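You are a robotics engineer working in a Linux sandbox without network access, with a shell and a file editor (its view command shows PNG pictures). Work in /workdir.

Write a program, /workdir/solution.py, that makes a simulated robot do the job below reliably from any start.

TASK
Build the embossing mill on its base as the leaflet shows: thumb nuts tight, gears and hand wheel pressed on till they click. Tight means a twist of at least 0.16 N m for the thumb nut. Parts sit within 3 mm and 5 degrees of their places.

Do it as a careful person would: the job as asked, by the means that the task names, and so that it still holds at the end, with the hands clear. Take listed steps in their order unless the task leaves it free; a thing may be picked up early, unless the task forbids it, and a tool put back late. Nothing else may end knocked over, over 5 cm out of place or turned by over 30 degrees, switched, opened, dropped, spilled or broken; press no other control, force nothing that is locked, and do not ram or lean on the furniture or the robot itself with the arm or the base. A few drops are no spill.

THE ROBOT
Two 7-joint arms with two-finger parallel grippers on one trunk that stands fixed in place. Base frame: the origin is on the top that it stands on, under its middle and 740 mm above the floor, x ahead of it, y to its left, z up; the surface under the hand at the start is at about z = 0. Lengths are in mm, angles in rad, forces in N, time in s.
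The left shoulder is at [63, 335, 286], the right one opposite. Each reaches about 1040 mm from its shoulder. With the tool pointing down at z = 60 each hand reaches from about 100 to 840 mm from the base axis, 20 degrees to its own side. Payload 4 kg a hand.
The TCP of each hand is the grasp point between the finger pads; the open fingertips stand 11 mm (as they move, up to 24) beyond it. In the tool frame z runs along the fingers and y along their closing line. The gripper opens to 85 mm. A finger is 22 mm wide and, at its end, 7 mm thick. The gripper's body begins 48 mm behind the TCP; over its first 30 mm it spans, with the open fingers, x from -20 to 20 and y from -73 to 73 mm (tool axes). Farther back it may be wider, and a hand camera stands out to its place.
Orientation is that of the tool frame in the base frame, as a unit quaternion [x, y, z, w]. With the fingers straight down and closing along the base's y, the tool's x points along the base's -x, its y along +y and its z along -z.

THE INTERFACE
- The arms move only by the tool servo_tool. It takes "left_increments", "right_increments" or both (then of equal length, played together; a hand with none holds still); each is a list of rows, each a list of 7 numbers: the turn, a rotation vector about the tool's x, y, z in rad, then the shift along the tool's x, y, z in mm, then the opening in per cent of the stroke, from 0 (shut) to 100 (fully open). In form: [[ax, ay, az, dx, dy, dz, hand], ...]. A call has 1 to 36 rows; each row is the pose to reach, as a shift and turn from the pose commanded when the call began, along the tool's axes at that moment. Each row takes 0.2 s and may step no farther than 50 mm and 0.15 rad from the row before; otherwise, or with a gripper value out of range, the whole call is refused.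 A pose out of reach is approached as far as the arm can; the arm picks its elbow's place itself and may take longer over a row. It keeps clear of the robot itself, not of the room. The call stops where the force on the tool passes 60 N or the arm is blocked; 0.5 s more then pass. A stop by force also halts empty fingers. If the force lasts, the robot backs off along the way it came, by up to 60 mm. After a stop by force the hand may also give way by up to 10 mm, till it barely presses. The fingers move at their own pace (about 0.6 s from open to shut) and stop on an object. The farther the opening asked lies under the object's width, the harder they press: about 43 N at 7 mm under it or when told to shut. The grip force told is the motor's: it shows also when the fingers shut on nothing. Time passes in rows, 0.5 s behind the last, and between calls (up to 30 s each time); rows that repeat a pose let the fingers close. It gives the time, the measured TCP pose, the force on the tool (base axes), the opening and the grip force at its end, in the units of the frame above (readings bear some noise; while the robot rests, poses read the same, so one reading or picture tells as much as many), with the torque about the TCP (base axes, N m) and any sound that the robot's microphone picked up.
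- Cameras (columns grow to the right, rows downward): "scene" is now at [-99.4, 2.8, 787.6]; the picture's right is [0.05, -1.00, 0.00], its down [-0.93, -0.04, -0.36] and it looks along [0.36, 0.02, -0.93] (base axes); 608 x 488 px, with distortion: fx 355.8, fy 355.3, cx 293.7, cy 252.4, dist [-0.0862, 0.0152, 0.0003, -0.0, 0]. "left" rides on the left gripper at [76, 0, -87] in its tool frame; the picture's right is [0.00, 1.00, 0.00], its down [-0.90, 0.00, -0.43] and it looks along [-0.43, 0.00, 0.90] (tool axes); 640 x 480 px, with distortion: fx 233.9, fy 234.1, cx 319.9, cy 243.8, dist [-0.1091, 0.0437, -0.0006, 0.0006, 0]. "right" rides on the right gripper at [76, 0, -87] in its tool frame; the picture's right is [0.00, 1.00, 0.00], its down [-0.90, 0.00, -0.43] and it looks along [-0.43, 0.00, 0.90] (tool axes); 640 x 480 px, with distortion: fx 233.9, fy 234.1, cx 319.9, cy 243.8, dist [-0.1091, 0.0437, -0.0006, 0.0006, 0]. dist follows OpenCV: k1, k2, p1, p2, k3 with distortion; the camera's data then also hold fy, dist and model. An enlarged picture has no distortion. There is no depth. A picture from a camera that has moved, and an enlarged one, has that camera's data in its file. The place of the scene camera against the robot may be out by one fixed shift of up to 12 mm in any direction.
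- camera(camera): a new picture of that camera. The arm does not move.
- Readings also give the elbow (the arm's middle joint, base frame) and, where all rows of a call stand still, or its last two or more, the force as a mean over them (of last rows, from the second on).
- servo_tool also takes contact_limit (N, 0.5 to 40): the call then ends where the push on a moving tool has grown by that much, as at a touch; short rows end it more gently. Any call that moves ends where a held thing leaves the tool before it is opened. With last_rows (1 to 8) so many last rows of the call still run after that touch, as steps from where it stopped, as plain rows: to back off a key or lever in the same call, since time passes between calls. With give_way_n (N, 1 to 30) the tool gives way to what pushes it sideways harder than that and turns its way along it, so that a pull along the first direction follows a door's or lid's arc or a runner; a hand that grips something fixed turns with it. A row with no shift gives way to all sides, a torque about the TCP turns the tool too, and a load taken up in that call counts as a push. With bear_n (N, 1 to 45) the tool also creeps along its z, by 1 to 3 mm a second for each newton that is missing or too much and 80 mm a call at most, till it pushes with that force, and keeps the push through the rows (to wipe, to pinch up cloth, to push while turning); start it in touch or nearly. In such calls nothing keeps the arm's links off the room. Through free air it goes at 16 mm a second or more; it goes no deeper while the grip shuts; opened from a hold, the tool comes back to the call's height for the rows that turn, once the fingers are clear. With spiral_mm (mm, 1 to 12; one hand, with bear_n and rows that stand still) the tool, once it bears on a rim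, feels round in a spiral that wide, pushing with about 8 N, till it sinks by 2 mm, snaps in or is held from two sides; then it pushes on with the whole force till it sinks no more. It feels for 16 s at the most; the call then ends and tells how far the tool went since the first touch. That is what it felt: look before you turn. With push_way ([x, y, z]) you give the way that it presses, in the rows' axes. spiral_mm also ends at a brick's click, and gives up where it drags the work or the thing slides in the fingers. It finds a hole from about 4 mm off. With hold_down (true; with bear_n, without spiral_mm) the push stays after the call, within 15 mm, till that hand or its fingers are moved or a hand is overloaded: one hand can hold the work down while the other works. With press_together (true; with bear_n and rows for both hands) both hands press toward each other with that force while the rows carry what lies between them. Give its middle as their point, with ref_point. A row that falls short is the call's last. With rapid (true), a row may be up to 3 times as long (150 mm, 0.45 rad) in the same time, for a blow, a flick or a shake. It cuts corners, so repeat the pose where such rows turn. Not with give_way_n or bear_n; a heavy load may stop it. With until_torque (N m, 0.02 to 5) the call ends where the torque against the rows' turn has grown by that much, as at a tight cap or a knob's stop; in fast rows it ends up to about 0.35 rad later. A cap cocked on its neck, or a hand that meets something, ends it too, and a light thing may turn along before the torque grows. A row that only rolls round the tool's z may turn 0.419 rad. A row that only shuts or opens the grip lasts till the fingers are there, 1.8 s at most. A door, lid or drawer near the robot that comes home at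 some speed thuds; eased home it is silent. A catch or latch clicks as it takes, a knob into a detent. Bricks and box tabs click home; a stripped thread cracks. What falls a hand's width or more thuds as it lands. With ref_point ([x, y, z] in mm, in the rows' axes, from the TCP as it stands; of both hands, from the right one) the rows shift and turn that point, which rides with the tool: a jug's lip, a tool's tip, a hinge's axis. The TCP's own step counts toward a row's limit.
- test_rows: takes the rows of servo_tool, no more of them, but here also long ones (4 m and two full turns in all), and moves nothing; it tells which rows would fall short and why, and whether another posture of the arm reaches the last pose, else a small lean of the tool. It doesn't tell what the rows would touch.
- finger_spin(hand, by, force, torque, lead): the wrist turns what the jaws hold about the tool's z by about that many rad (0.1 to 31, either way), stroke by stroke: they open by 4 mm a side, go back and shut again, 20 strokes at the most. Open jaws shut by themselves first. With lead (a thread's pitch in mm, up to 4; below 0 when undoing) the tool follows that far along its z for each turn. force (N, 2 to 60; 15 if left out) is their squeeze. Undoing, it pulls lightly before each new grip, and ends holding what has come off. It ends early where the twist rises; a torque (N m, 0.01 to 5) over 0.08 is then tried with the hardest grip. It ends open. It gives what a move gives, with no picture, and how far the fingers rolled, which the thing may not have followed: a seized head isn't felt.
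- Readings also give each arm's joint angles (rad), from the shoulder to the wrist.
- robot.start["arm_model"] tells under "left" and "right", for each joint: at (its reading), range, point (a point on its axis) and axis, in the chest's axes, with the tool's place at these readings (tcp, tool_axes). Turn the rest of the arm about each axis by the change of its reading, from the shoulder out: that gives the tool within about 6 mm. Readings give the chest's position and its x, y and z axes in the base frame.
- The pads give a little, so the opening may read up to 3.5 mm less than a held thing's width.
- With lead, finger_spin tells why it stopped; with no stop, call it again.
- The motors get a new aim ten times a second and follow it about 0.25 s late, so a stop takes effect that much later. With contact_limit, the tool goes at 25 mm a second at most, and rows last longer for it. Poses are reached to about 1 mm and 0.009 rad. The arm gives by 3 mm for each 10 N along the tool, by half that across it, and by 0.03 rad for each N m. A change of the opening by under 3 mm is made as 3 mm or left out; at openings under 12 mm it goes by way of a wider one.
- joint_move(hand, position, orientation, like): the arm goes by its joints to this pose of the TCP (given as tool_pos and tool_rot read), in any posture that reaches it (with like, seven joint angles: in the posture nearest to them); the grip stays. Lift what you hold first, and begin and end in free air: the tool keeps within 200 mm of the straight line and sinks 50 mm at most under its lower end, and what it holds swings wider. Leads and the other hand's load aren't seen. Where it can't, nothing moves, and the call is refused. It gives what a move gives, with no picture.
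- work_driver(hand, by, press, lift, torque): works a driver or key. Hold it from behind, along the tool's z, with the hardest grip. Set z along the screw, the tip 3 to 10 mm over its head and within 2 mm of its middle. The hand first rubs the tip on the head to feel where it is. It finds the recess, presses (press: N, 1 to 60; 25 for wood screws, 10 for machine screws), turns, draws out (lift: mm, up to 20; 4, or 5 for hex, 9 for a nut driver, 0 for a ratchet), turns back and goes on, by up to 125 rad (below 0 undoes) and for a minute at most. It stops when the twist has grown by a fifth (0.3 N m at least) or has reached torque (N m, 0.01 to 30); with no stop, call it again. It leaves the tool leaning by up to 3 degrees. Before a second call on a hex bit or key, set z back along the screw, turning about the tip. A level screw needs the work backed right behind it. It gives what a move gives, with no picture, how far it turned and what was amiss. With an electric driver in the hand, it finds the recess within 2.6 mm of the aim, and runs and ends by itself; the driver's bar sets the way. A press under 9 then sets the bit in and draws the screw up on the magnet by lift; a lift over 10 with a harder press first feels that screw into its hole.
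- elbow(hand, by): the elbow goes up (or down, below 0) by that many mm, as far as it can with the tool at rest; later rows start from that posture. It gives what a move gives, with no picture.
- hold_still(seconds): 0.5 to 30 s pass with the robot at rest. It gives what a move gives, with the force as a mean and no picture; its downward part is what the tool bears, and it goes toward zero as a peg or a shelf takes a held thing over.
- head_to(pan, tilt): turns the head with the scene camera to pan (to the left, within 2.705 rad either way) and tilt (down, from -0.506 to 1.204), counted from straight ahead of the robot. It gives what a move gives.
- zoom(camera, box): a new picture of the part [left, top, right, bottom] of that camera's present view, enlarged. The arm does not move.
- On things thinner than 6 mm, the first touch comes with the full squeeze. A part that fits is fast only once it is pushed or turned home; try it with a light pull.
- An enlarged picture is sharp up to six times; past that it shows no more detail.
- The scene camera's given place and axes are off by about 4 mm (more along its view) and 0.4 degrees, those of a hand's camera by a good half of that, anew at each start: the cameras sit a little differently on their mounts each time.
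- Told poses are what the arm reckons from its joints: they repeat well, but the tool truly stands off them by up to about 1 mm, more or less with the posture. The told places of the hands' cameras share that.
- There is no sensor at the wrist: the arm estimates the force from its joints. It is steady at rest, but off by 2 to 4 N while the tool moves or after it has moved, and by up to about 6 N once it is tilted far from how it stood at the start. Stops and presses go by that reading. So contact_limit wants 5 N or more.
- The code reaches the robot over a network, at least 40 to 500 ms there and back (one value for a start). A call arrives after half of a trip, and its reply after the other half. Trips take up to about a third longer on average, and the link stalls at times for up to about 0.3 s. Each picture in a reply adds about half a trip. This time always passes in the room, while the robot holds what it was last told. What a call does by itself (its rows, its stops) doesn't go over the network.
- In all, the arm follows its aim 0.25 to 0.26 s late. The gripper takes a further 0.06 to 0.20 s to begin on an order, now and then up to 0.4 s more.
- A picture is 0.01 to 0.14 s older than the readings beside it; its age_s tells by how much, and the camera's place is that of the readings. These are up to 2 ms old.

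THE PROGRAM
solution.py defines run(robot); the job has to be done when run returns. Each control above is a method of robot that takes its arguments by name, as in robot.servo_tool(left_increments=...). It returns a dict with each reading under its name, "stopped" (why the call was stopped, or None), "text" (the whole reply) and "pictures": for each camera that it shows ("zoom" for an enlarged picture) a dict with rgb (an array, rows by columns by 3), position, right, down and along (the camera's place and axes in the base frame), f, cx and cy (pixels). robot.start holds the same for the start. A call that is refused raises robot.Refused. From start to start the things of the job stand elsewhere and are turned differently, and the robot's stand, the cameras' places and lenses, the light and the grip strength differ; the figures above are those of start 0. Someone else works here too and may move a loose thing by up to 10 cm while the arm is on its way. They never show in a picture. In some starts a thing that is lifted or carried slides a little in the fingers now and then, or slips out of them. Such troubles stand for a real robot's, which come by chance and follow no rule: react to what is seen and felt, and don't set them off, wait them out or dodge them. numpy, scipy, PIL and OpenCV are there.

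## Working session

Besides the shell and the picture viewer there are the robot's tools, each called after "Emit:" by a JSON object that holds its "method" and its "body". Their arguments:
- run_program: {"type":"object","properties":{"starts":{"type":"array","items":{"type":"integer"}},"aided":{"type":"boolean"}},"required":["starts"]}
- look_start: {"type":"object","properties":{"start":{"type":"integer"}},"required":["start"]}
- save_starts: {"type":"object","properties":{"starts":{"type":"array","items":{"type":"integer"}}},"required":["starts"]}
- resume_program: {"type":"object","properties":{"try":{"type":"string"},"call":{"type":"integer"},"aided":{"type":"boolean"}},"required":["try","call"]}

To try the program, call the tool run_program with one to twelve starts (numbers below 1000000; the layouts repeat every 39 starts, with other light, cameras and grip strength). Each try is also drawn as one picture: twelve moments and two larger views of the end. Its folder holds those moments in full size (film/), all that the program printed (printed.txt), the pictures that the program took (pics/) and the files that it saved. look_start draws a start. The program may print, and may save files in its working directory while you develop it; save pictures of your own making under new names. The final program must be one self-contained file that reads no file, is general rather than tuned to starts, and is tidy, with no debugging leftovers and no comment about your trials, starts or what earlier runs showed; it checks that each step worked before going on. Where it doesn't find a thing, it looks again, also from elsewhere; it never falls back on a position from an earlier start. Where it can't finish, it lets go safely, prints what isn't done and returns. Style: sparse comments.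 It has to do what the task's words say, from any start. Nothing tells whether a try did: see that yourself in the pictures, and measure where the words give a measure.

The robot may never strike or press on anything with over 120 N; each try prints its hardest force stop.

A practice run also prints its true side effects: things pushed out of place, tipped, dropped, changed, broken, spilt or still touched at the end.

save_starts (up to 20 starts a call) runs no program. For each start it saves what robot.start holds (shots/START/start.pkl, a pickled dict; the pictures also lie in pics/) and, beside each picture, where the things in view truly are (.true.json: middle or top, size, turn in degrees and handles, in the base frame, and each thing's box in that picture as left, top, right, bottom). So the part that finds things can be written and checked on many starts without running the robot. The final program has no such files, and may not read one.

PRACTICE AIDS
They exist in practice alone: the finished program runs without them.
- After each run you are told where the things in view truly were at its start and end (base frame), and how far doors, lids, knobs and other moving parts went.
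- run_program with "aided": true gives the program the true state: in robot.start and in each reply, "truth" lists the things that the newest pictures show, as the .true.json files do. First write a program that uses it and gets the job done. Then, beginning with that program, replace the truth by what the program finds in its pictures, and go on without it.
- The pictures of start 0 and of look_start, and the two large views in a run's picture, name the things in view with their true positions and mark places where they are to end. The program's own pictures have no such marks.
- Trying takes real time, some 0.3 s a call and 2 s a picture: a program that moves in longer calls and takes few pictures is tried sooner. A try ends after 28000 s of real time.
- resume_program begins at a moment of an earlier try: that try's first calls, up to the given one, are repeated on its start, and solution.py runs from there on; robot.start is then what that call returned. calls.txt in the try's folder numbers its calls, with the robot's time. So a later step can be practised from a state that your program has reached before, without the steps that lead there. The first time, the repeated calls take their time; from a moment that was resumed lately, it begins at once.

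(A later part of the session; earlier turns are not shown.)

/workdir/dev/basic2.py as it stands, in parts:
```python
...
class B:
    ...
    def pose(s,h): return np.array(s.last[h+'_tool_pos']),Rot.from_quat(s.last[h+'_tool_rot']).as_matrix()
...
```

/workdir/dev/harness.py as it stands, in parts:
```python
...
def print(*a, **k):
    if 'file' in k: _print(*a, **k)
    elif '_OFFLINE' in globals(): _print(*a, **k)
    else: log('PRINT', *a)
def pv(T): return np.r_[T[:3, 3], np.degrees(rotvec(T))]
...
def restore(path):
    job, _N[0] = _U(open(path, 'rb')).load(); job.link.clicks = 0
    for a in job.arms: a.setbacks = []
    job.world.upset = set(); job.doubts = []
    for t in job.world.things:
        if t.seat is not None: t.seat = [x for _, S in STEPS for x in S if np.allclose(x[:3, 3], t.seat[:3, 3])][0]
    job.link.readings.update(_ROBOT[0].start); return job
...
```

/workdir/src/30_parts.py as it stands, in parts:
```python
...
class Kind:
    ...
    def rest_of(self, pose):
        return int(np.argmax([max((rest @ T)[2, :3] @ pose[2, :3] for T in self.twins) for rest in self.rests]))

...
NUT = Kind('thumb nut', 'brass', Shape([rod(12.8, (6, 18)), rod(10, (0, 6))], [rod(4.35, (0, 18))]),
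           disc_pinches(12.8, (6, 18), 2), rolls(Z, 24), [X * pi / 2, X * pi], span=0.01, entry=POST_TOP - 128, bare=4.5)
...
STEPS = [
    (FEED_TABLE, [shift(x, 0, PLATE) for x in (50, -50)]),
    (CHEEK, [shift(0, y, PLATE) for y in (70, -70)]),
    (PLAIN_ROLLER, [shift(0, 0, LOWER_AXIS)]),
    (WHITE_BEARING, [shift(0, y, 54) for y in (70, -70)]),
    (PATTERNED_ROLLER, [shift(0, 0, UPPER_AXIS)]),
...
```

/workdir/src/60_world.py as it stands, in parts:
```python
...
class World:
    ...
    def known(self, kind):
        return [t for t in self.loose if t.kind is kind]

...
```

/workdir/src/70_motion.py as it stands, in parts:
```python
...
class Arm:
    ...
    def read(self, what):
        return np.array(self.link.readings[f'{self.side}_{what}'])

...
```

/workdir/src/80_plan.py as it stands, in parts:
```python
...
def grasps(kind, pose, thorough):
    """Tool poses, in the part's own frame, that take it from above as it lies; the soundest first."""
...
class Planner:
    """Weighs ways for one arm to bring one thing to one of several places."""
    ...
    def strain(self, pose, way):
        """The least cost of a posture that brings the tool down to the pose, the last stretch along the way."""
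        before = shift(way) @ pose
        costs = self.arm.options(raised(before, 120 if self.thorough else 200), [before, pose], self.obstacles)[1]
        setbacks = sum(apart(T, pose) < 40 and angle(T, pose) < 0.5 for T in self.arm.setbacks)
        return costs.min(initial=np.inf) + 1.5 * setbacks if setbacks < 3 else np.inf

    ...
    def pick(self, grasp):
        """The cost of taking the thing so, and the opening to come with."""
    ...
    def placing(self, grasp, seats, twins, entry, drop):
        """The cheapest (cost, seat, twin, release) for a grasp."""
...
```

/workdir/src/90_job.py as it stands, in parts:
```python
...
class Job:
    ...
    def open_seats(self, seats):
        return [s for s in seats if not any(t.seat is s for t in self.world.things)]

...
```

View /workdir/runs/027_start4/film.png

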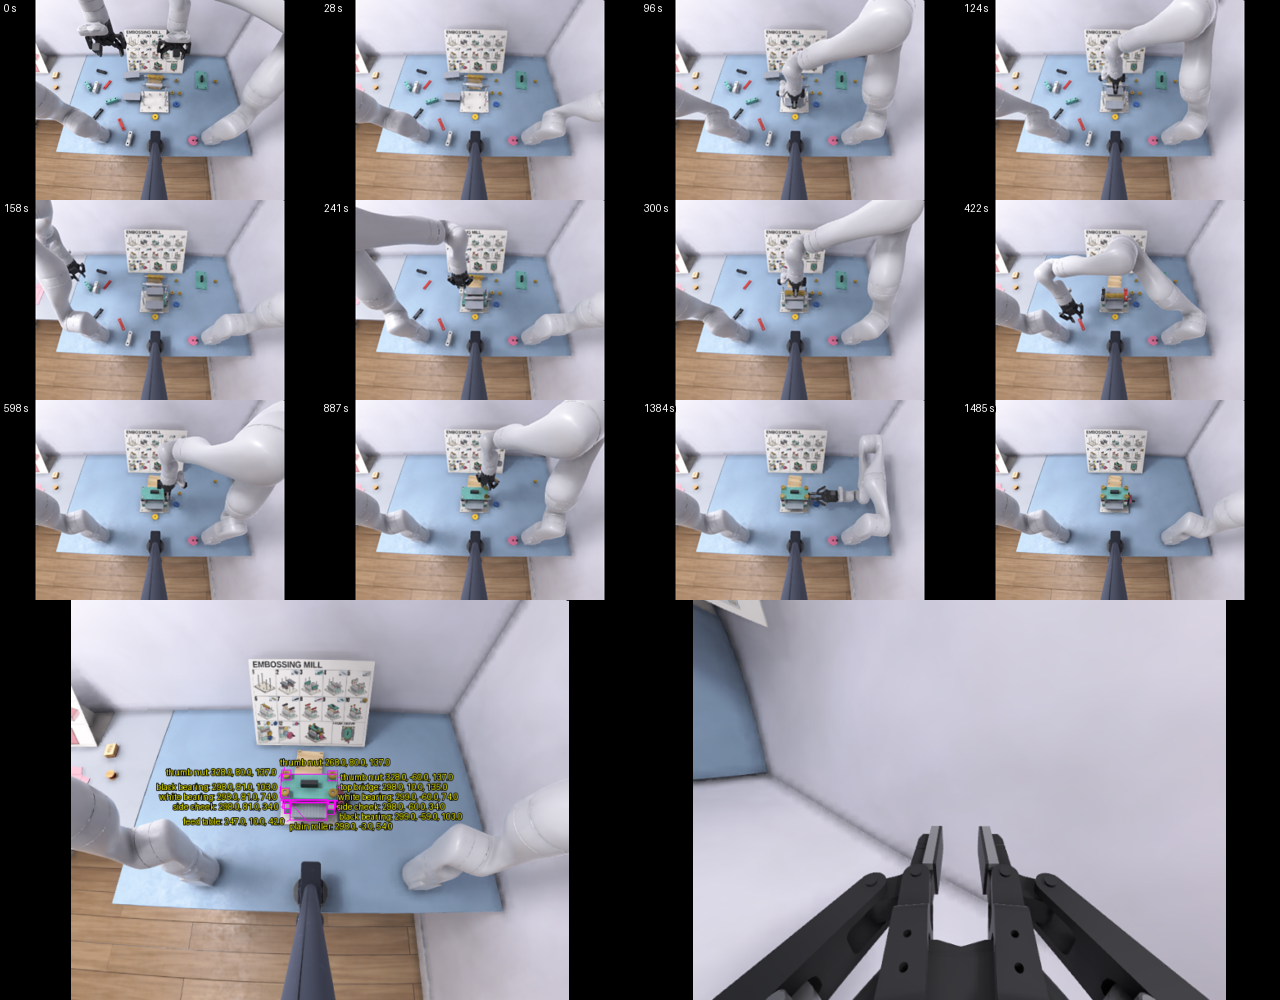

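```bash
cd /workdir && dev/l 027_start0 2000 230 | awk '/===== 16/,0' | grep -v "sv right\|sv left" | head -60
```

```text
[293 994s r1797] ===== 16 thumb nut
[293 994s r1804] choose ('thumb nut', 'right', 3.8, 'grasp', ([ 3.09, -0.83, 30.12, -176.5 , 23.24, 15.44]), 'tilt', 10, 'open', 41.6, 'rel', 0.0, 'RELOCATE') (6.9s)
[295 1003s r1812] update 6 [('hand wheel', 359.5, -397.1, 20.5, -108, 1.72), ('thumb nut', 284.8, -369.1, 8.6, 0, 1.58)]
[295 1003s r1851] choose ('thumb nut', 'left', 3.0, 'grasp', ([ -4.24, -4.24, 28.54, 68.88, -166.29, 0.01]), 'tilt', 0, 'open', 41.6, 'rel', 0.0, 'RELOCATE') (39.5s)
[298 1043s r1879] update 6 [('thumb nut', 166.3, -170.6, 8.8, 0, 1.75)]
[298 1043s r1884] choose ('thumb nut', 'left', 3.82, 'grasp', ([ 0.84, 3.15, 30.5 , 104.6 , -136.32, 9.15]), 'tilt', 10, 'open', 41.6, 'rel', 0.0, 'RELOCATE') (5.4s)
[300 1050s r1890] update 6 [('thumb nut', 283.8, -368.9, 8.4, 0, 1.72), ('hand wheel', 357.7, -397.1, 20.5, -107, 1.72)]
[300 1050s r1911] choose ('thumb nut', 'left', 2.49, 'grasp', ([ -4.25, -4.25, 28.69, -68.88, 166.29, 0.01]), 'tilt', 0, 'open', 41.6, 'rel', 0.0, 'RELOCATE') (20.1s)
[302 1069s r1924] update 6 [('thumb nut', 166.2, -170.6, 8.7, 0, 1.75)]
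[302 1069s r1929] choose ('thumb nut', 'left', 3.82, 'grasp', ([ 0.85, 3.18, 30.7 , 104.6 , -136.32, 9.15]), 'tilt', 10, 'open', 41.6, 'rel', 0.0, 'RELOCATE') (4.6s)
[304 1077s r1935] update 6 [('thumb nut', 283.7, -368.7, 8.2, 0, 1.73), ('hand wheel', 357.6, -397.0, 20.5, -107, 1.73)]
[304 1077s r1951] choose ('thumb nut', 'left', 2.51, 'grasp', ([ -4.25, -4.25, 28.82, -68.87, 166.28, 0.02]), 'tilt', 0, 'open', 41.6, 'rel', 0.0, 'RELOCATE') (16.0s)
[306 1096s r1964] update 6 [('thumb nut', 166.0, -170.7, 8.9, 0, 1.76)]
[306 1096s r1969] choose ('thumb nut', 'left', 3.82, 'grasp', ([ 0.86, 3.22, 30.93, 104.61, -136.32, 9.14]), 'tilt', 10, 'open', 41.6, 'rel', 0.0, 'RELOCATE') (5.1s)
[308 1103s r1976] update 6 [('hand wheel', 357.7, -397.1, 20.5, -107, 1.74), ('thumb nut', 283.8, -368.8, 8.0, 0, 1.71)]
[308 1103s r1999] choose ('thumb nut', 'left', 2.48, 'grasp', ([ -4.24, -4.24, 28.67, -68.88, 166.29, 0.01]), 'tilt', 0, 'open', 41.6, 'rel', 0.0, 'RELOCATE') (23.6s)
[310 1122s r2012] update 6 [('thumb nut', 166.1, -170.5, 8.7, 0, 1.76)]
[310 1122s r2022] choose ('thumb nut', 'left', 3.83, 'grasp', ([ 0.87, 3.24, 31.06, 104.61, -136.33, 9.14]), 'tilt', 10, 'open', 41.6, 'rel', 0.0, 'RELOCATE') (9.9s)
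[312 1129s r2029] update 6 [('hand wheel', 357.4, -397.0, 20.7, -107, 1.73), ('thumb nut', 283.5, -368.6, 7.9, 0, 1.73)]
[312 1129s r2061] choose ('thumb nut', 'left', 2.51, 'grasp', ([ -4.25, -4.25, 28.84, -68.87, 166.28, 0.01]), 'tilt', 0, 'open', 41.6, 'rel', 0.0, 'RELOCATE') (31.7s)
[314 1149s r2075] update 6 [('thumb nut', 166.4, -170.7, 8.6, 0, 1.76)]
[314 1149s r2075] PRINT the thumb nut cannot be approached; trying again
[314 1149s r2085] choose ('thumb nut', 'left', 3.85, 'grasp', ([ 0.87, 3.26, 31.17, 104.61, -136.34, 9.13]), 'tilt', 10, 'open', 41.6, 'rel', 0.0, 'RELOCATE') (10.1s)
[316 1156s r2091] update 6 [('hand wheel', 357.6, -397.0, 20.4, -107, 1.74), ('thumb nut', 283.7, -368.7, 7.8, 0, 1.7)]
[316 1156s r2126] choose ('thumb nut', 'left', 2.62, 'grasp', ([ -6.37, -6.37, 28.98, -68.87, 166.27, 0.02]), 'tilt', 0, 'open', 41.6, 'rel', 0.0, 'RELOCATE') (34.7s)
[318 1176s r2141] update 6 [('thumb nut', 166.5, -170.7, 8.4, 0, 1.76)]
[318 1176s r2152] choose ('thumb nut', 'left', 3.86, 'grasp', ([ 0.88, 3.27, 31.26, 104.62, -136.34, 9.12]), 'tilt', 10, 'open', 41.6, 'rel', 0.0, 'RELOCATE') (11.4s)
[320 1184s r2160] update 6 [('hand wheel', 357.6, -396.8, 20.5, -107, 1.73), ('thumb nut', 283.8, -368.5, 7.8, 0, 1.72)]
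[320 1184s r2183] choose ('thumb nut', 'left', 2.64, 'grasp', ([ -6.38, -6.38, 29.13, -68.86, 166.25, 0.03]), 'tilt', 0, 'open', 41.6, 'rel', 0.0, 'RELOCATE') (23.4s)
[322 1201s r2195] update 6 [('thumb nut', 166.4, -170.6, 8.3, 0, 1.75)]
[322 1201s r2201] choose ('thumb nut', 'left', 3.87, 'grasp', ([ 0.88, 3.28, 31.34, 104.62, -136.34, 9.12]), 'tilt', 10, 'open', 41.6, 'rel', 0.0, 'RELOCATE') (5.9s)
[324 1208s r2208] update 6 [('thumb nut', 283.8, -368.7, 7.7, 0, 1.73), ('hand wheel', 357.6, -397.1, 20.6, -107, 1.72)]
[324 1208s r2242] choose ('thumb nut', 'left', 2.66, 'grasp', ([ -6.38, -6.38, 29.29, -68.86, 166.24, 0.04]), 'tilt', 0, 'open', 41.6, 'rel', 0.0, 'RELOCATE') (34.6s)
[326 1227s r2257] update 6 [('thumb nut', 166.8, -170.6, 8.2, 0, 1.76)]
[326 1227s r2268] choose ('thumb nut', 'left', 3.88, 'grasp', ([ 0.88, 3.29, 31.42, 104.62, -136.35, 9.11]), 'tilt', 10, 'open', 41.6, 'rel', 0.0, 'RELOCATE') (11.3s)
[328 1235s r2275] update 6 [('hand wheel', 357.6, -397.1, 20.4, -107, 1.74), ('thumb nut', 283.7, -368.7, 7.6, 0, 1.72)]
[328 1235s r2306] choose ('thumb nut', 'left', 2.68, 'grasp', ([ -6.38, -6.38, 29.41, -68.86, 166.23, 0.05]), 'tilt', 0, 'open', 41.6, 'rel', 0.0, 'RELOCATE') (30.7s)
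[330 1254s r2320] update 6 [('thumb nut', 166.6, -170.6, 8.0, 0, 1.76)]
[330 1254s r2328] choose ('thumb nut', 'left', 3.89, 'grasp', ([ 0.89, 3.3 , 31.49, 104.63, -136.35, 9.11]), 'tilt', 10, 'open', 41.6, 'rel', 0.0, 'RELOCATE') (8.0s)
[332 1262s r2334] update 6 [('hand wheel', 357.5, -397.0, 20.6, -107, 1.74), ('thumb nut', 283.7, -368.6, 7.5, 0, 1.7)]
[332 1262s r2361] choose ('thumb nut', 'left', 2.69, 'grasp', ([ -6.38, -6.38, 29.54, -68.85, 166.22, 0.05]), 'tilt', 0, 'open', 41.6, 'rel', 0.0, 'RELOCATE') (26.8s)
[334 1280s r2378] update 6 [('thumb nut', 166.5, -170.6, 7.9, 0, 1.76)]
[334 1280s r2378] PRINT the thumb nut cannot be approached; trying again
[334 1280s r2384] choose ('thumb nut', 'left', 3.9, 'grasp', ([ 0.89, 3.32, 31.58, 104.63, -136.35, 9.11]), 'tilt', 10, 'open', 41.6, 'rel', 0.0, 'RELOCATE') (6.5s)
[336 1287s r2395] update 6 [('hand wheel', 357.7, -397.2, 20.6, -107, 1.73), ('thumb nut', 283.9, -368.8, 7.5, 0, 1.72)]
[336 1287s r2427] choose ('thumb nut', 'left', 2.71, 'grasp', ([ -6.39, -6.39, 29.67, -68.85, 166.21, 0.06]), 'tilt', 0, 'open', 41.6, 'rel', 0.0, 'RELOCATE') (32.4s)
[338 1305s r2451] update 6 [('thumb nut', 166.5, -170.5, 7.8, 0, 1.76)]
[338 1305s r2456] choose ('thumb nut', 'left', 3.91, 'grasp', ([ 0.89, 3.32, 31.64, 104.63, -136.36, 9.1 ]), 'tilt', 10, 'open', 41.6, 'rel', 0.0, 'RELOCATE') (4.5s)
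[340 1313s r2467] update 6 [('hand wheel', 357.6, -397.0, 20.7, -107, 1.73), ('thumb nut', 283.8, -368.6, 7.5, 0, 1.72)]
[340 1313s r2492] choose ('thumb nut', 'left', 2.72, 'grasp', ([ -6.39, -6.39, 29.75, -68.84, 166.2 , 0.07]), 'tilt', 0, 'open', 41.6, 'rel', 0.0, 'RELOCATE') (24.3s)
[342 1332s r2516] update 6 [('thumb nut', 166.7, -170.4, 7.8, 0, 1.77)]
[342 1332s r2522] choose ('thumb nut', 'left', 3.91, 'grasp', ([ 0.89, 3.33, 31.66, 104.64, -136.36, 9.09]), 'tilt', 10, 'open', 41.6, 'rel', 0.0, 'RELOCATE') (6.1s)
[344 1340s r2533] update 6 [('hand wheel', 357.6, -397.1, 20.6, -107, 1.74), ('thumb nut', 283.8, -368.6, 7.4, 0, 1.7)]
[344 1340s r2563] choose ('thumb nut', 'left', 2.73, 'grasp', ([ -6.39, -6.39, 29.81, -68.84, 166.19, 0.07]), 'tilt', 0, 'open', 41.6, 'rel', 0.0, 'RELOCATE') (30.1s)
[346 1359s r2588] update 6 [('thumb nut', 166.6, -170.5, 7.7, 0, 1.76)]
[346 1359s r2597] choose ('thumb nut', 'left', 3.92, 'grasp', ([ 0.89, 3.33, 31.71, 104.64, -136.37, 9.09]), 'tilt', 10, 'open', 41.6, 'rel', 0.0, 'RELOCATE') (9.4s)
[348 1367s r2609] update 6 [('hand wheel', 357.3, -397.0, 20.6, -107, 1.73), ('thumb nut', 283.5, -368.5, 7.4, 0, 1.72)]
[348 1367s r2637] choose ('thumb nut', 'left', 2.74, 'grasp', ([ -6.39, -6.39, 29.9 , -68.83, 166.18, 0.08]), 'tilt', 0, 'open', 41.6, 'rel', 0.0, 'RELOCATE') (28.6s)
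[350 1388s r2664] update 6 [('thumb nut', 166.6, -170.4, 7.6, 0, 1.76)]
[350 1388s r2669] choose ('thumb nut', 'left', 3.92, 'grasp', ([ 0.89, 3.34, 31.76, 104.64, -136.37, 9.09]), 'tilt', 10, 'open', 41.6, 'rel', 0.0, 'RELOCATE') (4.0s)
```

```bash
cd /workdir && dev/l 027_start10 2000 230 | awk '/===== 15/,0' | head -90
```

```text
[301 834s r1542] ===== 15 thumb nut
[301 834s r1544] choose ('thumb nut', 'right', 4.0, 'grasp', ([ 0. , 0. , 29.47, 127.27, 127.27, -0.02]), 'tilt', 0, 'open', 41.6, 'rel', 0.0, ([-30., -70., 128.])) (2.1s)
[302 842s r1550] sv left 22 {} [526.5, 327.0, 795.0] gap 38.4 F [-3.0, 2.8, 1.3] err [ 0.3 0.1 0.3 -0. 0.1 -0.1] 
[303 848s r1554] sv right 26 {} [146.8, 111.5, 113.2] gap 41.2 F [0.3, 0.1, 0.7] err [ 2.4 -4.9 -4.5 -0.2 -0.4 0.3] 
[304 848s r1555] update 7 [('thumb nut', 146.1, 109.0, 8.0, 0, 1.56)]
[304 848s r1556] choose ('thumb nut', 'right', 2.21, 'grasp', ([ 0. , 0. , 29.53, 127.27, 127.27, -0.02]), 'tilt', 0, 'open', 41.6, 'rel', 0.0, ([-30., -70., 128.])) (0.8s)
[305 851s r1557] sv right 2 {} [145.0, 109.8, 47.3] gap 41.2 F [-0.2, -0.5, 1.1] err [ 1.8 -4.4 -4.6 -0.2 -0.1 0.3] 
[306 853s r1559] sv right 1 {'cl': 9} [146.7, 107.6, 28.3] gap 41.2 F [-0.8, 0.3, 1.4] err [ 2.4 -5.9 -4.8 -0.2 -0.2 0.4] 
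[307 854s r1560] sv right 1 {'cl': 40} [147.2, 108.4, 28.9] gap 25.9 F [-0.3, 0.0, 0.1] err [ 2.9 -5.1 -4.2 -0.2 -0.2 0.4] 
[308 854s r1563] sight_load 0.45 moved [ 5.39 -0.68 -7.32] [0.21 2.42 0.13] at [ 5.39 -0.76 13.21]
[309 860s r1569] sv right 10 {} [268.7, 36.3, 184.6] gap 25.9 F [0.4, -0.5, 1.2] err [ 1.8 -3.3 -3.4 -0.4 -0.3 0.3] 
[310 860s r1572] sight_load 0.49 moved [ 4.72 0.36 -4.57] [0.07 5.74 0.09] at [10.11 -0.4 8.64]
[310 860s r1572] PRINT the thumb nut has slid too far in the fingers; trying again
[311 860s r1577] sight_load 0.79 moved [-10.15 1.06 12.02] [ 0.16 -8.13 0.11] at [-0.04 0.66 20.65]
[312 867s r1582] sv right 12 {} [374.1, -200.0, 60.8] gap 14.4 F [-0.6, -0.8, 0.2] err [ 0. 0. 0. 0. -0. -0.] STOP stopped in row 11 (right hand): the held thing left the tool; the commanded pose is now the measured one HEARD thud
[312 867s r1582] text:  heard: thud | stopped in row 11 (right hand): the held thing left the tool; the commanded pose is now the measured one
[312 867s r1582] PRINT the thumb nut left the fingers; trying again
[313 869s r1584] sv right 1 {'cl': 40} [373.8, -200.2, 60.7] gap 41.2 F [-0.8, -1.0, 0.1] err [-0.3 -0.2 -0.1 -0.1 -0.1 -0. ] 
[314 872s r1586] sv right 2 {'cl': 20} [374.3, -200.0, 131.3] gap 41.2 F [-0.8, 0.5, 0.3] err [ 0.1 0.1 0.5 -0.1 -0.1 -0. ] 
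[315 874s r1587] sv right 5 {} [376.2, -197.5, 238.7] gap 85.2 F [-1.5, 0.3, -1.5] err [ 0.2 -0.3 0.1 0.1 -0.1 0.1] 
[316 874s r1589] update 7 [('thumb nut', 334.0, -226.4, 8.9, 0, 1.5)]
[317 874s r1592] update 7 [('thumb nut', 154.0, -237.2, 8.9, 0, 1.64), ('yellow gear', 415.5, -79.6, 6.4, 16, 1.55), ('hand wheel', 263.9, -371.7, 20.0, 145, 1.46), ('thumb nut', 334.8, -223.0, 9.0, 0, 1.46)]
[317 874s r1593] choose ('thumb nut', 'right', 3.31, 'grasp', ([ 0. , -0. , 28.56, -109.57, -142.8 , -0. ]), 'tilt', 0, 'open', 41.6, 'rel', 0.0, ([ 30., -70., 128.])) (1.0s)
[318 881s r1596] sv right 6 {} [334.0, -222.4, 113.6] gap 41.5 F [-0.5, -0.3, 0.9] err [-0.5 0.4 0. -0. -0. 0.2] 
[319 881s r1597] update 7 [('thumb nut', 334.4, -226.3, 8.7, 0, 1.51)]
[319 881s r1599] choose ('thumb nut', 'left', 4.63, 'grasp', ([ 0. , 0. , 28.67, 166.29, 68.88, -0.02]), 'tilt', 0, 'open', 41.6, 'rel', 0.0, ([ 30., 70., 128.])) (1.5s)
[320 889s r1603] sv right 21 {} [525.7, -329.8, 794.2] gap 41.5 F [1.3, -1.1, -0.8] err [ 0.5 -0. -0.4 0. 0. -0.2] 
[321 896s r1609] sv left 35 {} [153.7, -237.8, 114.2] gap 41.2 F [-0.9, -0.5, 0.9] err [-2.4 0.3 1.5 0. 0.3 -0.1] 
[322 896s r1611] update 8 [('thumb nut', 155.4, -235.8, 8.8, 0, 1.66), ('thumb nut', 94.8, -231.8, 9.0, 0, 1.03)]
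[322 896s r1612] choose ('thumb nut', 'left', 2.79, 'grasp', ([ 0. , 0. , 28.75, 166.29, 68.88, -0.02]), 'tilt', 0, 'open', 41.6, 'rel', 0.0, ([ 30., 70., 128.])) (1.4s)
[323 901s r1615] sv left 2 {} [155.2, -236.2, 48.6] gap 41.2 F [0.6, 0.8, 0.4] err [-2.9 -0. 2. 0. 0.4 -0.2] 
[324 903s r1616] sv left 1 {'cl': 9} [156.1, -235.2, 27.6] gap 41.2 F [-0.8, 0.8, 1.2] err [-2.4 0.6 1. -0. 0.1 -0.4] 
[325 904s r1617] sv left 1 {'cl': 40} [156.1, -235.1, 27.8] gap 25.2 F [-0.9, 1.1, 1.5] err [-2.4 0.7 1.2 0. 0. -0.4] 
[326 904s r1618] sight_load 0.88 moved [-1.55 -0.25 -0.72] [ 0.24 -0.04 -0.12] at [-1.6 -0.3 19.03]
[327 907s r1623] sv left 18 {} [333.3, -0.1, 200.3] gap 14.4 F [-1.1, -0.2, 0.6] err [ 0. 0. 0. 0. -0. -0.] STOP stopped in row 10 (left hand): the held thing left the tool; the commanded pose is now the measured one HEARD thud
[327 907s r1623] text:  heard: thud | stopped in row 10 (left hand): the held thing left the tool; the commanded pose is now the measured one
[327 907s r1623] PRINT the thumb nut left the fingers; trying again
[328 909s r1624] sv left 1 {'cl': 40} [333.7, -0.1, 200.1] gap 41.2 F [-0.7, 0.1, 0.2] err [ 0.4 -0. -0.2 0.1 0.1 0. ] 
[329 912s r1627] sv left 2 {'cl': 20} [332.7, 0.3, 270.3] gap 41.2 F [-0.8, 1.0, -1.1] err [-0.4 0.3 0. 0. -0. -0. ] 
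[330 915s r1629] sv left 6 {} [335.6, 1.6, 236.7] gap 85.2 F [-2.0, 0.0, 1.2] err [ 0.4 0. -0.3 -0. 0.1 0. ] 
[331 915s r1631] update 7 [('yellow gear', 416.7, -78.3, 6.8, 16, 1.68)]
[332 915s r1634] update 7 [('yellow gear', 416.9, -78.1, 6.8, 16, 1.65), ('thumb nut', 336.5, -221.6, 8.9, 0, 1.55)]
[332 915s r1635] choose ('thumb nut', 'left', 3.31, 'grasp', ([ -0. , -0. , 28.62, -178.46, -23.49, -0. ]), 'tilt', 0, 'open', 41.6, 'rel', 0.0, ([ 30., 70., 128.])) (1.2s)
[333 922s r1639] sv left 8 {} [336.2, -221.6, 113.4] gap 41.2 F [-0.5, 1.8, 0.6] err [-0.1 -0. -0.4 0.1 0.2 0. ] 
[334 922s r1640] update 7 [('thumb nut', 335.0, -224.8, 8.8, 0, 1.52)]
[334 922s r1648] choose ('thumb nut', 'left', 4.25, 'grasp', ([ 4.87, 4.87, 30.94, 157.19, 65.11, -27.71]), 'tilt', 20, 'open', 41.6, 'rel', 0.0, 'RELOCATE') (7.8s)
[335 933s r1654] sv left 9 {} [100.2, -226.0, 115.2] gap 41.2 F [0.5, -0.5, 0.3] err [ 0.2 0.1 -0.1 0.2 0.3 0.1] 
[336 933s r1656] update 6 [('thumb nut', 92.5, -233.3, 8.7, 0, 1.7)]
[336 933s r1729] choose ('thumb nut', 'left', 3.84, 'grasp', ([ 0. , -0. , -10.78, -0. , -0.01, -30. ]), 'tilt', 0, 'open', 41.6, 'rel', 0.0, 'RELOCATE') (73.3s)
[337 966s r1750] sv left 8 {} [335.2, -225.7, 115.2] gap 41.2 F [0.1, 0.5, 0.5] err [ 0.3 -0.5 0.6 -0.1 -0.1 0. ] 
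[338 966s r1751] update 6 [('thumb nut', 335.1, -224.8, 8.9, 0, 1.53)]
[338 966s r1758] choose ('thumb nut', 'left', 4.26, 'grasp', ([ 0.98, 3.67, 31.2 , 131.89, 101.2 , -23.26]), 'tilt', 20, 'open', 41.6, 'rel', 0.0, 'RELOCATE') (6.2s)
[339 976s r1764] sv left 10 {} [93.7, -229.1, 116.8] gap 41.2 F [0.1, 0.0, -1.2] err [ 0.5 0.1 1. -0.1 0. 0.1] 
[340 976s r1766] update 6 [('thumb nut', 92.6, -233.6, 8.2, 0, 1.67)]
[340 976s r1847] choose ('thumb nut', 'left', 3.84, 'grasp', ([ -0. , 0. , -10.68, 0. , -0. , 165. ]), 'tilt', 0, 'open', 41.6, 'rel', 0.0, 'RELOCATE') (81.5s)
[341 1009s r1867] sv left 8 {} [335.0, -224.7, 112.4] gap 41.2 F [-0.3, 0.5, 1.4] err [ 0.4 0.5 -0.2 -0.1 0. -0. ] 
[342 1009s r1869] update 6 [('thumb nut', 334.8, -224.9, 8.8, 0, 1.53)]
[342 1009s r1874] choose ('thumb nut', 'left', 4.25, 'grasp', ([ 1.02, 3.81, 31.61, 131.89, 101.2 , -23.27]), 'tilt', 20, 'open', 41.6, 'rel', 0.0, 'RELOCATE') (5.0s)
[343 1019s r1880] sv left 15 {} [93.1, -230.3, 115.8] gap 41.2 F [-0.1, 0.9, 0.9] err [-0.1 0.1 -0.2 0.1 -0. 0. ] 
[344 1019s r1883] update 6 [('thumb nut', 92.4, -233.7, 7.9, 0, 1.71)]
[344 1019s r1964] choose ('thumb nut', 'left', 3.84, 'grasp', ([ 0. , -0. , -10.7, -0. , -0. , -15. ]), 'tilt', 0, 'open', 41.6, 'rel', 0.0, 'RELOCATE') (81.7s)
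[345 1052s r1986] sv left 8 {} [335.3, -225.4, 113.9] gap 41.2 F [-0.7, 0.2, -0.6] err [ 0.3 -0.2 0.3 -0.2 0.1 0.2] 
[346 1052s r1988] update 6 [('thumb nut', 334.8, -224.5, 8.8, 0, 1.52)]
[346 1052s r1996] choose ('thumb nut', 'left', 4.35, 'grasp', ([ 1.06, 3.94, 31.98, 131.88, 101.2 , -23.27]), 'tilt', 20, 'open', 41.6, 'rel', 0.0, 'RELOCATE') (8.1s)
[347 1062s r2002] sv left 15 {} [93.2, -228.6, 115.5] gap 41.2 F [0.6, 0.9, 0.5] err [ 0. 0.1 0.2 -0. 0.1 0.2] 
[348 1062s r2004] update 6 [('thumb nut', 92.5, -233.8, 7.5, 0, 1.72)]
[348 1062s r2162] choose ('thumb nut', 'left', 3.84, 'grasp', ([ -0. , -0. , -10.7, -0. , -0. , -135. ]), 'tilt', 0, 'open', 41.6, 'rel', 0.0, 'RELOCATE') (158.0s)
[349 1095s r2182] sv left 8 {} [334.9, -224.8, 113.2] gap 41.2 F [-1.2, 1.0, -0.9] err [ 0. 0.6 -0.5 0.1 0.1 0.1] 
[350 1095s r2184] update 6 [('thumb nut', 334.8, -224.6, 8.6, 0, 1.54)]
[350 1095s r2192] choose ('thumb nut', 'left', 4.48, 'grasp', ([ 0.26, 0.98, 32.33, 131.88, 101.2 , -23.27]), 'tilt', 20, 'open', 41.6, 'rel', 0.0, 'RELOCATE') (8.7s)
[351 1105s r2198] sv left 15 {} [92.8, -233.0, 115.8] gap 41.2 F [-0.7, -0.1, 0.1] err [-0. 0.1 0. -0. -0.1 0. ] 
[352 1105s r2200] update 6 [('thumb nut', 92.5, -233.9, 7.2, 0, 1.73)]
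[352 1105s r2200] PRINT the thumb nut cannot be approached; trying again
[352 1105s r2338] choose ('thumb nut', 'left', 3.86, 'grasp', ([ -0. , -0. , -10.89, -0.01, -0. , -135. ]), 'tilt', 0, 'open', 41.6, 'rel', 0.0, 'RELOCATE') (137.8s)
[353 1138s r2366] sv left 8 {} [335.1, -224.5, 112.6] gap 41.2 F [0.6, 0.3, 0.5] err [ 0.3 0.3 -0.3 -0.1 -0. 0.3] 
[354 1138s r2368] update 6 [('thumb nut', 334.9, -224.6, 8.5, 0, 1.54)]
[354 1138s r2378] choose ('thumb nut', 'left', 4.48, 'grasp', ([ 0.29, 1.08, 32.62, 131.89, 101.2 , -23.26]), 'tilt', 20, 'open', 41.6, 'rel', 0.0, 'RELOCATE') (9.6s)
[355 1147s r2386] sv left 15 {} [92.2, -231.5, 116.3] gap 41.2 F [-1.1, 0.1, 0.1] err [-0.3 0.6 -0. 0.1 0. -0. ] 
[356 1147s r2388] update 6 [('thumb nut', 92.3, -234.1, 7.0, 0, 1.76)]
[356 1147s r2496] choose ('thumb nut', 'left', 3.88, 'grasp', ([ -0. , -0. , -11.07, -0.01, -0.01, -135. ]), 'tilt', 0, 'open', 41.6, 'rel', 0.0, 'RELOCATE') (107.6s)
[357 1179s r2533] sv left 8 {} [335.9, -224.5, 113.4] gap 41.2 F [-0.9, 0.6, 0.7] err [ 0.6 0.5 -0.2 -0.2 0.3 0.2] 
[358 1179s r2536] update 6 [('thumb nut', 334.8, -224.6, 8.3, 0, 1.56)]
[358 1179s r2548] choose ('thumb nut', 'left', 4.52, 'grasp', ([ 0.31, 1.17, 32.87, 131.89, 101.2 , -23.26]), 'tilt', 20, 'open', 41.6, 'rel', 0.0, 'RELOCATE') (11.4s)
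[359 1189s r2558] sv left 15 {} [91.6, -232.4, 115.3] gap 41.2 F [-0.5, -1.0, 0.4] err [-0.4 0.3 0.3 0.1 0.1 0.2] 
[360 1189s r2560] update 6 [('thumb nut', 92.4, -234.5, 6.8, 0, 1.75)]
[360 1189s r2654] choose ('thumb nut', 'left', 3.9, 'grasp', ([ -0. , -0. , -11.21, -0.02, -0.01, -135. ]), 'tilt', 0, 'open', 41.6, 'rel', 0.0, 'RELOCATE') (94.1s)
[361 1222s r2690] sv left 8 {} [336.0, -225.2, 113.0] gap 41.2 F [-1.1, -0.2, 0.1] err [ 0.7 0.4 -0.6 0.1 0.2 0.1] 
[362 1222s r2692] update 6 [('thumb nut', 334.7, -224.8, 8.2, 0, 1.54)]
[362 1222s r2699] choose ('thumb nut', 'left', 4.6, 'grasp', ([ 0.33, 1.24, 33.09, 131.89, 101.21, -23.25]), 'tilt', 20, 'open', 41.6, 'rel', 0.0, 'RELOCATE') (6.6s)
[363 1232s r2709] sv left 15 {} [92.5, -232.9, 115.6] gap 41.2 F [-0.4, 0.7, 1.2] err [ 0.4 0.2 -0.1 -0.1 0.1 -0.2] 
```

```bash
cd /workdir && for d in runs/027_*; do echo "## $d takes=$(grep -c "'contact_limit': 9" $d/log.txt)"; grep -h "left the tool" $d/log.txt | grep -v text: | sed -e 's/  */ /g' | cut -c1-100 | while read l; do n=$(echo $l | cut -d' ' -f1); echo "$l $(grep -F "$n " $d/log.txt | grep PRINT | cut -d']' -f2 | cut -c1-50) $(grep -F "$n " $d/log.txt | grep -o 'HEARD.*')"; done | grep PRINT; done
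```

```text
## runs/027_start0 takes=17
## runs/027_start1 takes=35
[60 154s r379] servo_tool left 14 {} [471.1, 305.2, 165.4] gap 43.0 F [1.5, 1.1, -0.9] err [ 0. 0. 0  PRINT the feed table left the fingers; trying aga 
[297 950s r1688] servo_tool left 10 {} [408.3, 11.9, 138.7] gap 14.3 F [1.3, 0.6, 1.2] err [ 0. 0. 0  PRINT the thumb nut left the fingers; trying agai 
[345 1335s r2656] servo_tool right 10 {} [454.3, -77.7, 119.4] gap 14.3 F [1.5, -1.6, -0.7] err [ 0.  PRINT the thumb nut left the fingers; trying agai 
## runs/027_start10 takes=20
[207 493s r961] servo_tool left 12 {} [298.7, 180.4, 195.2] gap 8.4 F [-0.3, -0.4, 1.7] err [ 0. 0.  PRINT the pressure pad left the fingers; trying a 
[251 579s r1150] servo_tool left 13 {} [435.1, -193.6, 135.3] gap 4.0 F [-1.3, 0.5, 0.4] err [ 0. 0.  PRINT the top bridge left the fingers; trying aga 
[263 598s r1181] servo_tool left 13 {} [434.0, -153.1, 152.4] gap 5.5 F [-0.9, 1.3, 1.0] err [0. 0.  PRINT the top bridge left the fingers; trying aga 
[312 867s r1582] servo_tool right 12 {} [374.1, -200.0, 60.8] gap 14.4 F [-0.6, -0.8, 0.2] err [ 0.  PRINT the thumb nut left the fingers; trying agai HEARD thud
[327 907s r1623] servo_tool left 18 {} [333.3, -0.1, 200.3] gap 14.4 F [-1.1, -0.2, 0.6] err [ 0. 0.  PRINT the thumb nut left the fingers; trying agai HEARD thud
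## runs/027_start11 takes=19
[80 177s r412] servo_tool left 11 {} [323.9, 234.4, 182.1] gap 9.7 F [1.0, -0.3, -0.8] err [ 0. 0. 0  PRINT the side cheek left the fingers; trying aga 
[176 362s r774] servo_tool right 8 {} [550.3, -351.1, 200.3] gap 9.2 F [0.0, 0.0, -1.3] err [ 0. 0.  PRINT the side cheek left the fingers; trying aga 
## runs/027_start17 takes=18
[241 526s r1262] servo_tool right 10 {} [366.8, -205.3, 137.6] gap 14.3 F [-0.7, -0.8, 0.7] err [ 0.  PRINT the thumb nut left the fingers; trying agai 
## runs/027_start2 takes=23
## runs/027_start30 takes=10
## runs/027_start4 takes=21
## runs/027_start5 takes=21
## runs/027_start6 takes=28
[80 201s r476] servo_tool left 17 {} [603.7, 97.9, 152.7] gap 9.6 F [0.2, 0.9, 0.6] err [ 0. 0. 0. -  PRINT the side cheek left the fingers; trying aga 
[358 1280s r2374] servo_tool left 13 {} [410.4, 17.3, 148.9] gap 9.1 F [-0.5, 0.1, -0.6] err [ 0. 0.  PRINT the black bearing left the fingers; trying  
## runs/027_start7 takes=20
## runs/027_start9 takes=21
```

```bash
cd /workdir && cat > /tmp/a.py <<'E'
exec(open('/workdir/dev/load.py').read())
job=restore('/workdir/runs/027_start0/p15.ck'); w=job.world
print('mill',pv(w.mill)); seats=job.open_seats(STEPS[8][1]); print([s[:3,3] for s in seats])
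for t in w.loose: print(t.kind.name,pv(t.pose),t.kind.rest_of(t.pose),round(t.score,2))
for arm in job.arms:
  for t in w.known(NUT):
    P=Planner(arm,t); G=[g for g in grasps(NUT,t.pose,False) if g.centred]
    print(arm.side,t.middle,len(G))
    for g in G[:24:3]:
        tool=t.pose@g.pose
        print('  ',round(g.cost,2),pv(g.pose),P.strain(tool,(0,0,85)),P.pick(g),P.placing(g,[w.mill@s for s in seats],NUT.twins,NUT.entry,0)[0])
E
python3 /tmp/a.py
```

```text
mill [ 272.88 -135.16    0.03   -0.01    0.06   44.85]
[array([ 30., -70., 128.]), array([-30., -70., 128.])]
blue gear [ 633.93 -388.17   -0.      0.      0.01   14.31] 0 1.7
thumb nut [ 283.32 -370.29   -0.04    0.     -0.      0.29] 0 1.67
yellow gear [ 570.13 -494.35    0.06   -0.01   -0.02   10.01] 0 1.66
hand wheel [ 357.37 -398.39    0.08    0.02   -0.03 -106.1 ] 0 1.65
patterned roller [ 243.12 -606.17   21.7    -0.     -0.     45.05] 0 0.97
thumb nut [ 165.94 -171.22    0.12    0.     -0.01    0.28] 0 1.65
left [ 283.25 -370.29    8.96] 72
   0.07 [   0.      0.     28.57  127.28 -127.28    0.  ] inf (np.float64(inf), None) 0.01628308605832853
   0.07 [  0.     0.    28.57 142.8  109.58  -0.  ] inf (np.float64(inf), None) 0.023967984197596985
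   0.07 [   0.      0.     28.57   90.   -155.88    0.  ] inf (np.float64(inf), None) 0.016166738793689534
   0.07 [ -0.     0.    28.57  90.   155.88  -0.  ] inf (np.float64(inf), None) 0.04063155154514403
   0.07 [ -0.     0.    28.57 166.3  -68.88   0.  ] inf (np.float64(inf), None) 0.016310614840644864
   0.07 [  0.     0.    28.57 173.87  46.59  -0.  ] inf (np.float64(inf), None) 0.015992628072563658
   0.07 [   0.      0.     28.57   23.49 -178.46    0.  ] inf (np.float64(inf), None) 0.0161259628358722
   0.07 [   0.     -0.     28.57  -23.49 -178.46   -0.  ] inf (np.float64(inf), None) 0.017532080279990696
left [ 165.86 -171.22    9.12] 72
   0.06 [   0.      0.     28.54  127.28 -127.28    0.01] 0.5401106349977095 (inf, None) 0.016277131109639523
   0.06 [  0.     0.    28.54 142.8  109.57  -0.01] 0.8425832564904305 (inf, None) 0.023961867736435667
   0.07 [   0.      0.     28.54   90.   -155.88    0.01] 0.5402543970915746 (inf, None) 0.01616170888382812
   0.07 [ -0.     0.    28.54  90.   155.88  -0.  ] 1.0123987597305573 (inf, None) 0.04063971795947126
   0.07 [   0.     -0.     28.54 -166.3    68.88    0.  ] 0.5399163324040916 (inf, None) 0.016303711381667915
   0.07 [  0.     0.    28.53 173.86  46.59  -0.01] 0.5403743532611951 (inf, None) 0.015986366681679284
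   0.07 [   0.      0.     28.53   23.49 -178.45    0.  ] 0.5399377668101631 (inf, None) 0.016122155627219206
   0.07 [   0.     -0.     28.54  -23.49 -178.45   -0.  ] 0.5395178313621416 (inf, None) 0.01752863853812172
right [ 283.25 -370.29    8.96] 72
   0.07 [   0.      0.     28.57  127.28 -127.28    0.  ] inf (np.float64(inf), None) 0.0051608775587995955
   0.07 [  0.     0.    28.57 142.8  109.58  -0.  ] inf (np.float64(inf), None) 0.005156267221317053
   0.07 [   0.      0.     28.57   90.   -155.88    0.  ] inf (np.float64(inf), None) 0.017662704121343076
   0.07 [ -0.     0.    28.57  90.   155.88  -0.  ] inf (np.float64(inf), None) 0.005255597336648553
   0.07 [ -0.     0.    28.57 166.3  -68.88   0.  ] inf (np.float64(inf), None) 0.005221145879049962
   0.07 [  0.     0.    28.57 173.87  46.59  -0.  ] inf (np.float64(inf), None) 0.004958110517536203
   0.07 [   0.      0.     28.57   23.49 -178.46    0.  ] inf (np.float64(inf), None) 0.028770561183241866
   0.07 [   0.     -0.     28.57  -23.49 -178.46   -0.  ] inf (np.float64(inf), None) 0.013062641693812736
right [ 165.86 -171.22    9.12] 72
   0.06 [   0.      0.     28.54  127.28 -127.28    0.01] inf (np.float64(inf), None) 0.0051580099473360775
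   0.06 [  0.     0.    28.54 142.8  109.57  -0.01] inf (np.float64(inf), None) 0.005152706182539736
   0.07 [   0.      0.     28.54   90.   -155.88    0.01] inf (np.float64(inf), None) 0.01780076320024651
   0.07 [ -0.     0.    28.54  90.   155.88  -0.  ] inf (np.float64(inf), None) 0.005252970695827071
   0.07 [   0.     -0.     28.54 -166.3    68.88    0.  ] inf (np.float64(inf), None) 0.005217371896857866
   0.07 [  0.     0.    28.53 173.86  46.59  -0.01] inf (np.float64(inf), None) 0.004953910753911658
   0.07 [   0.      0.     28.53   23.49 -178.45    0.  ] inf (np.float64(inf), None) 0.028767700171836323
   0.07 [   0.     -0.     28.54  -23.49 -178.45   -0.  ] inf (np.float64(inf), None) 0.0130597937765906
```

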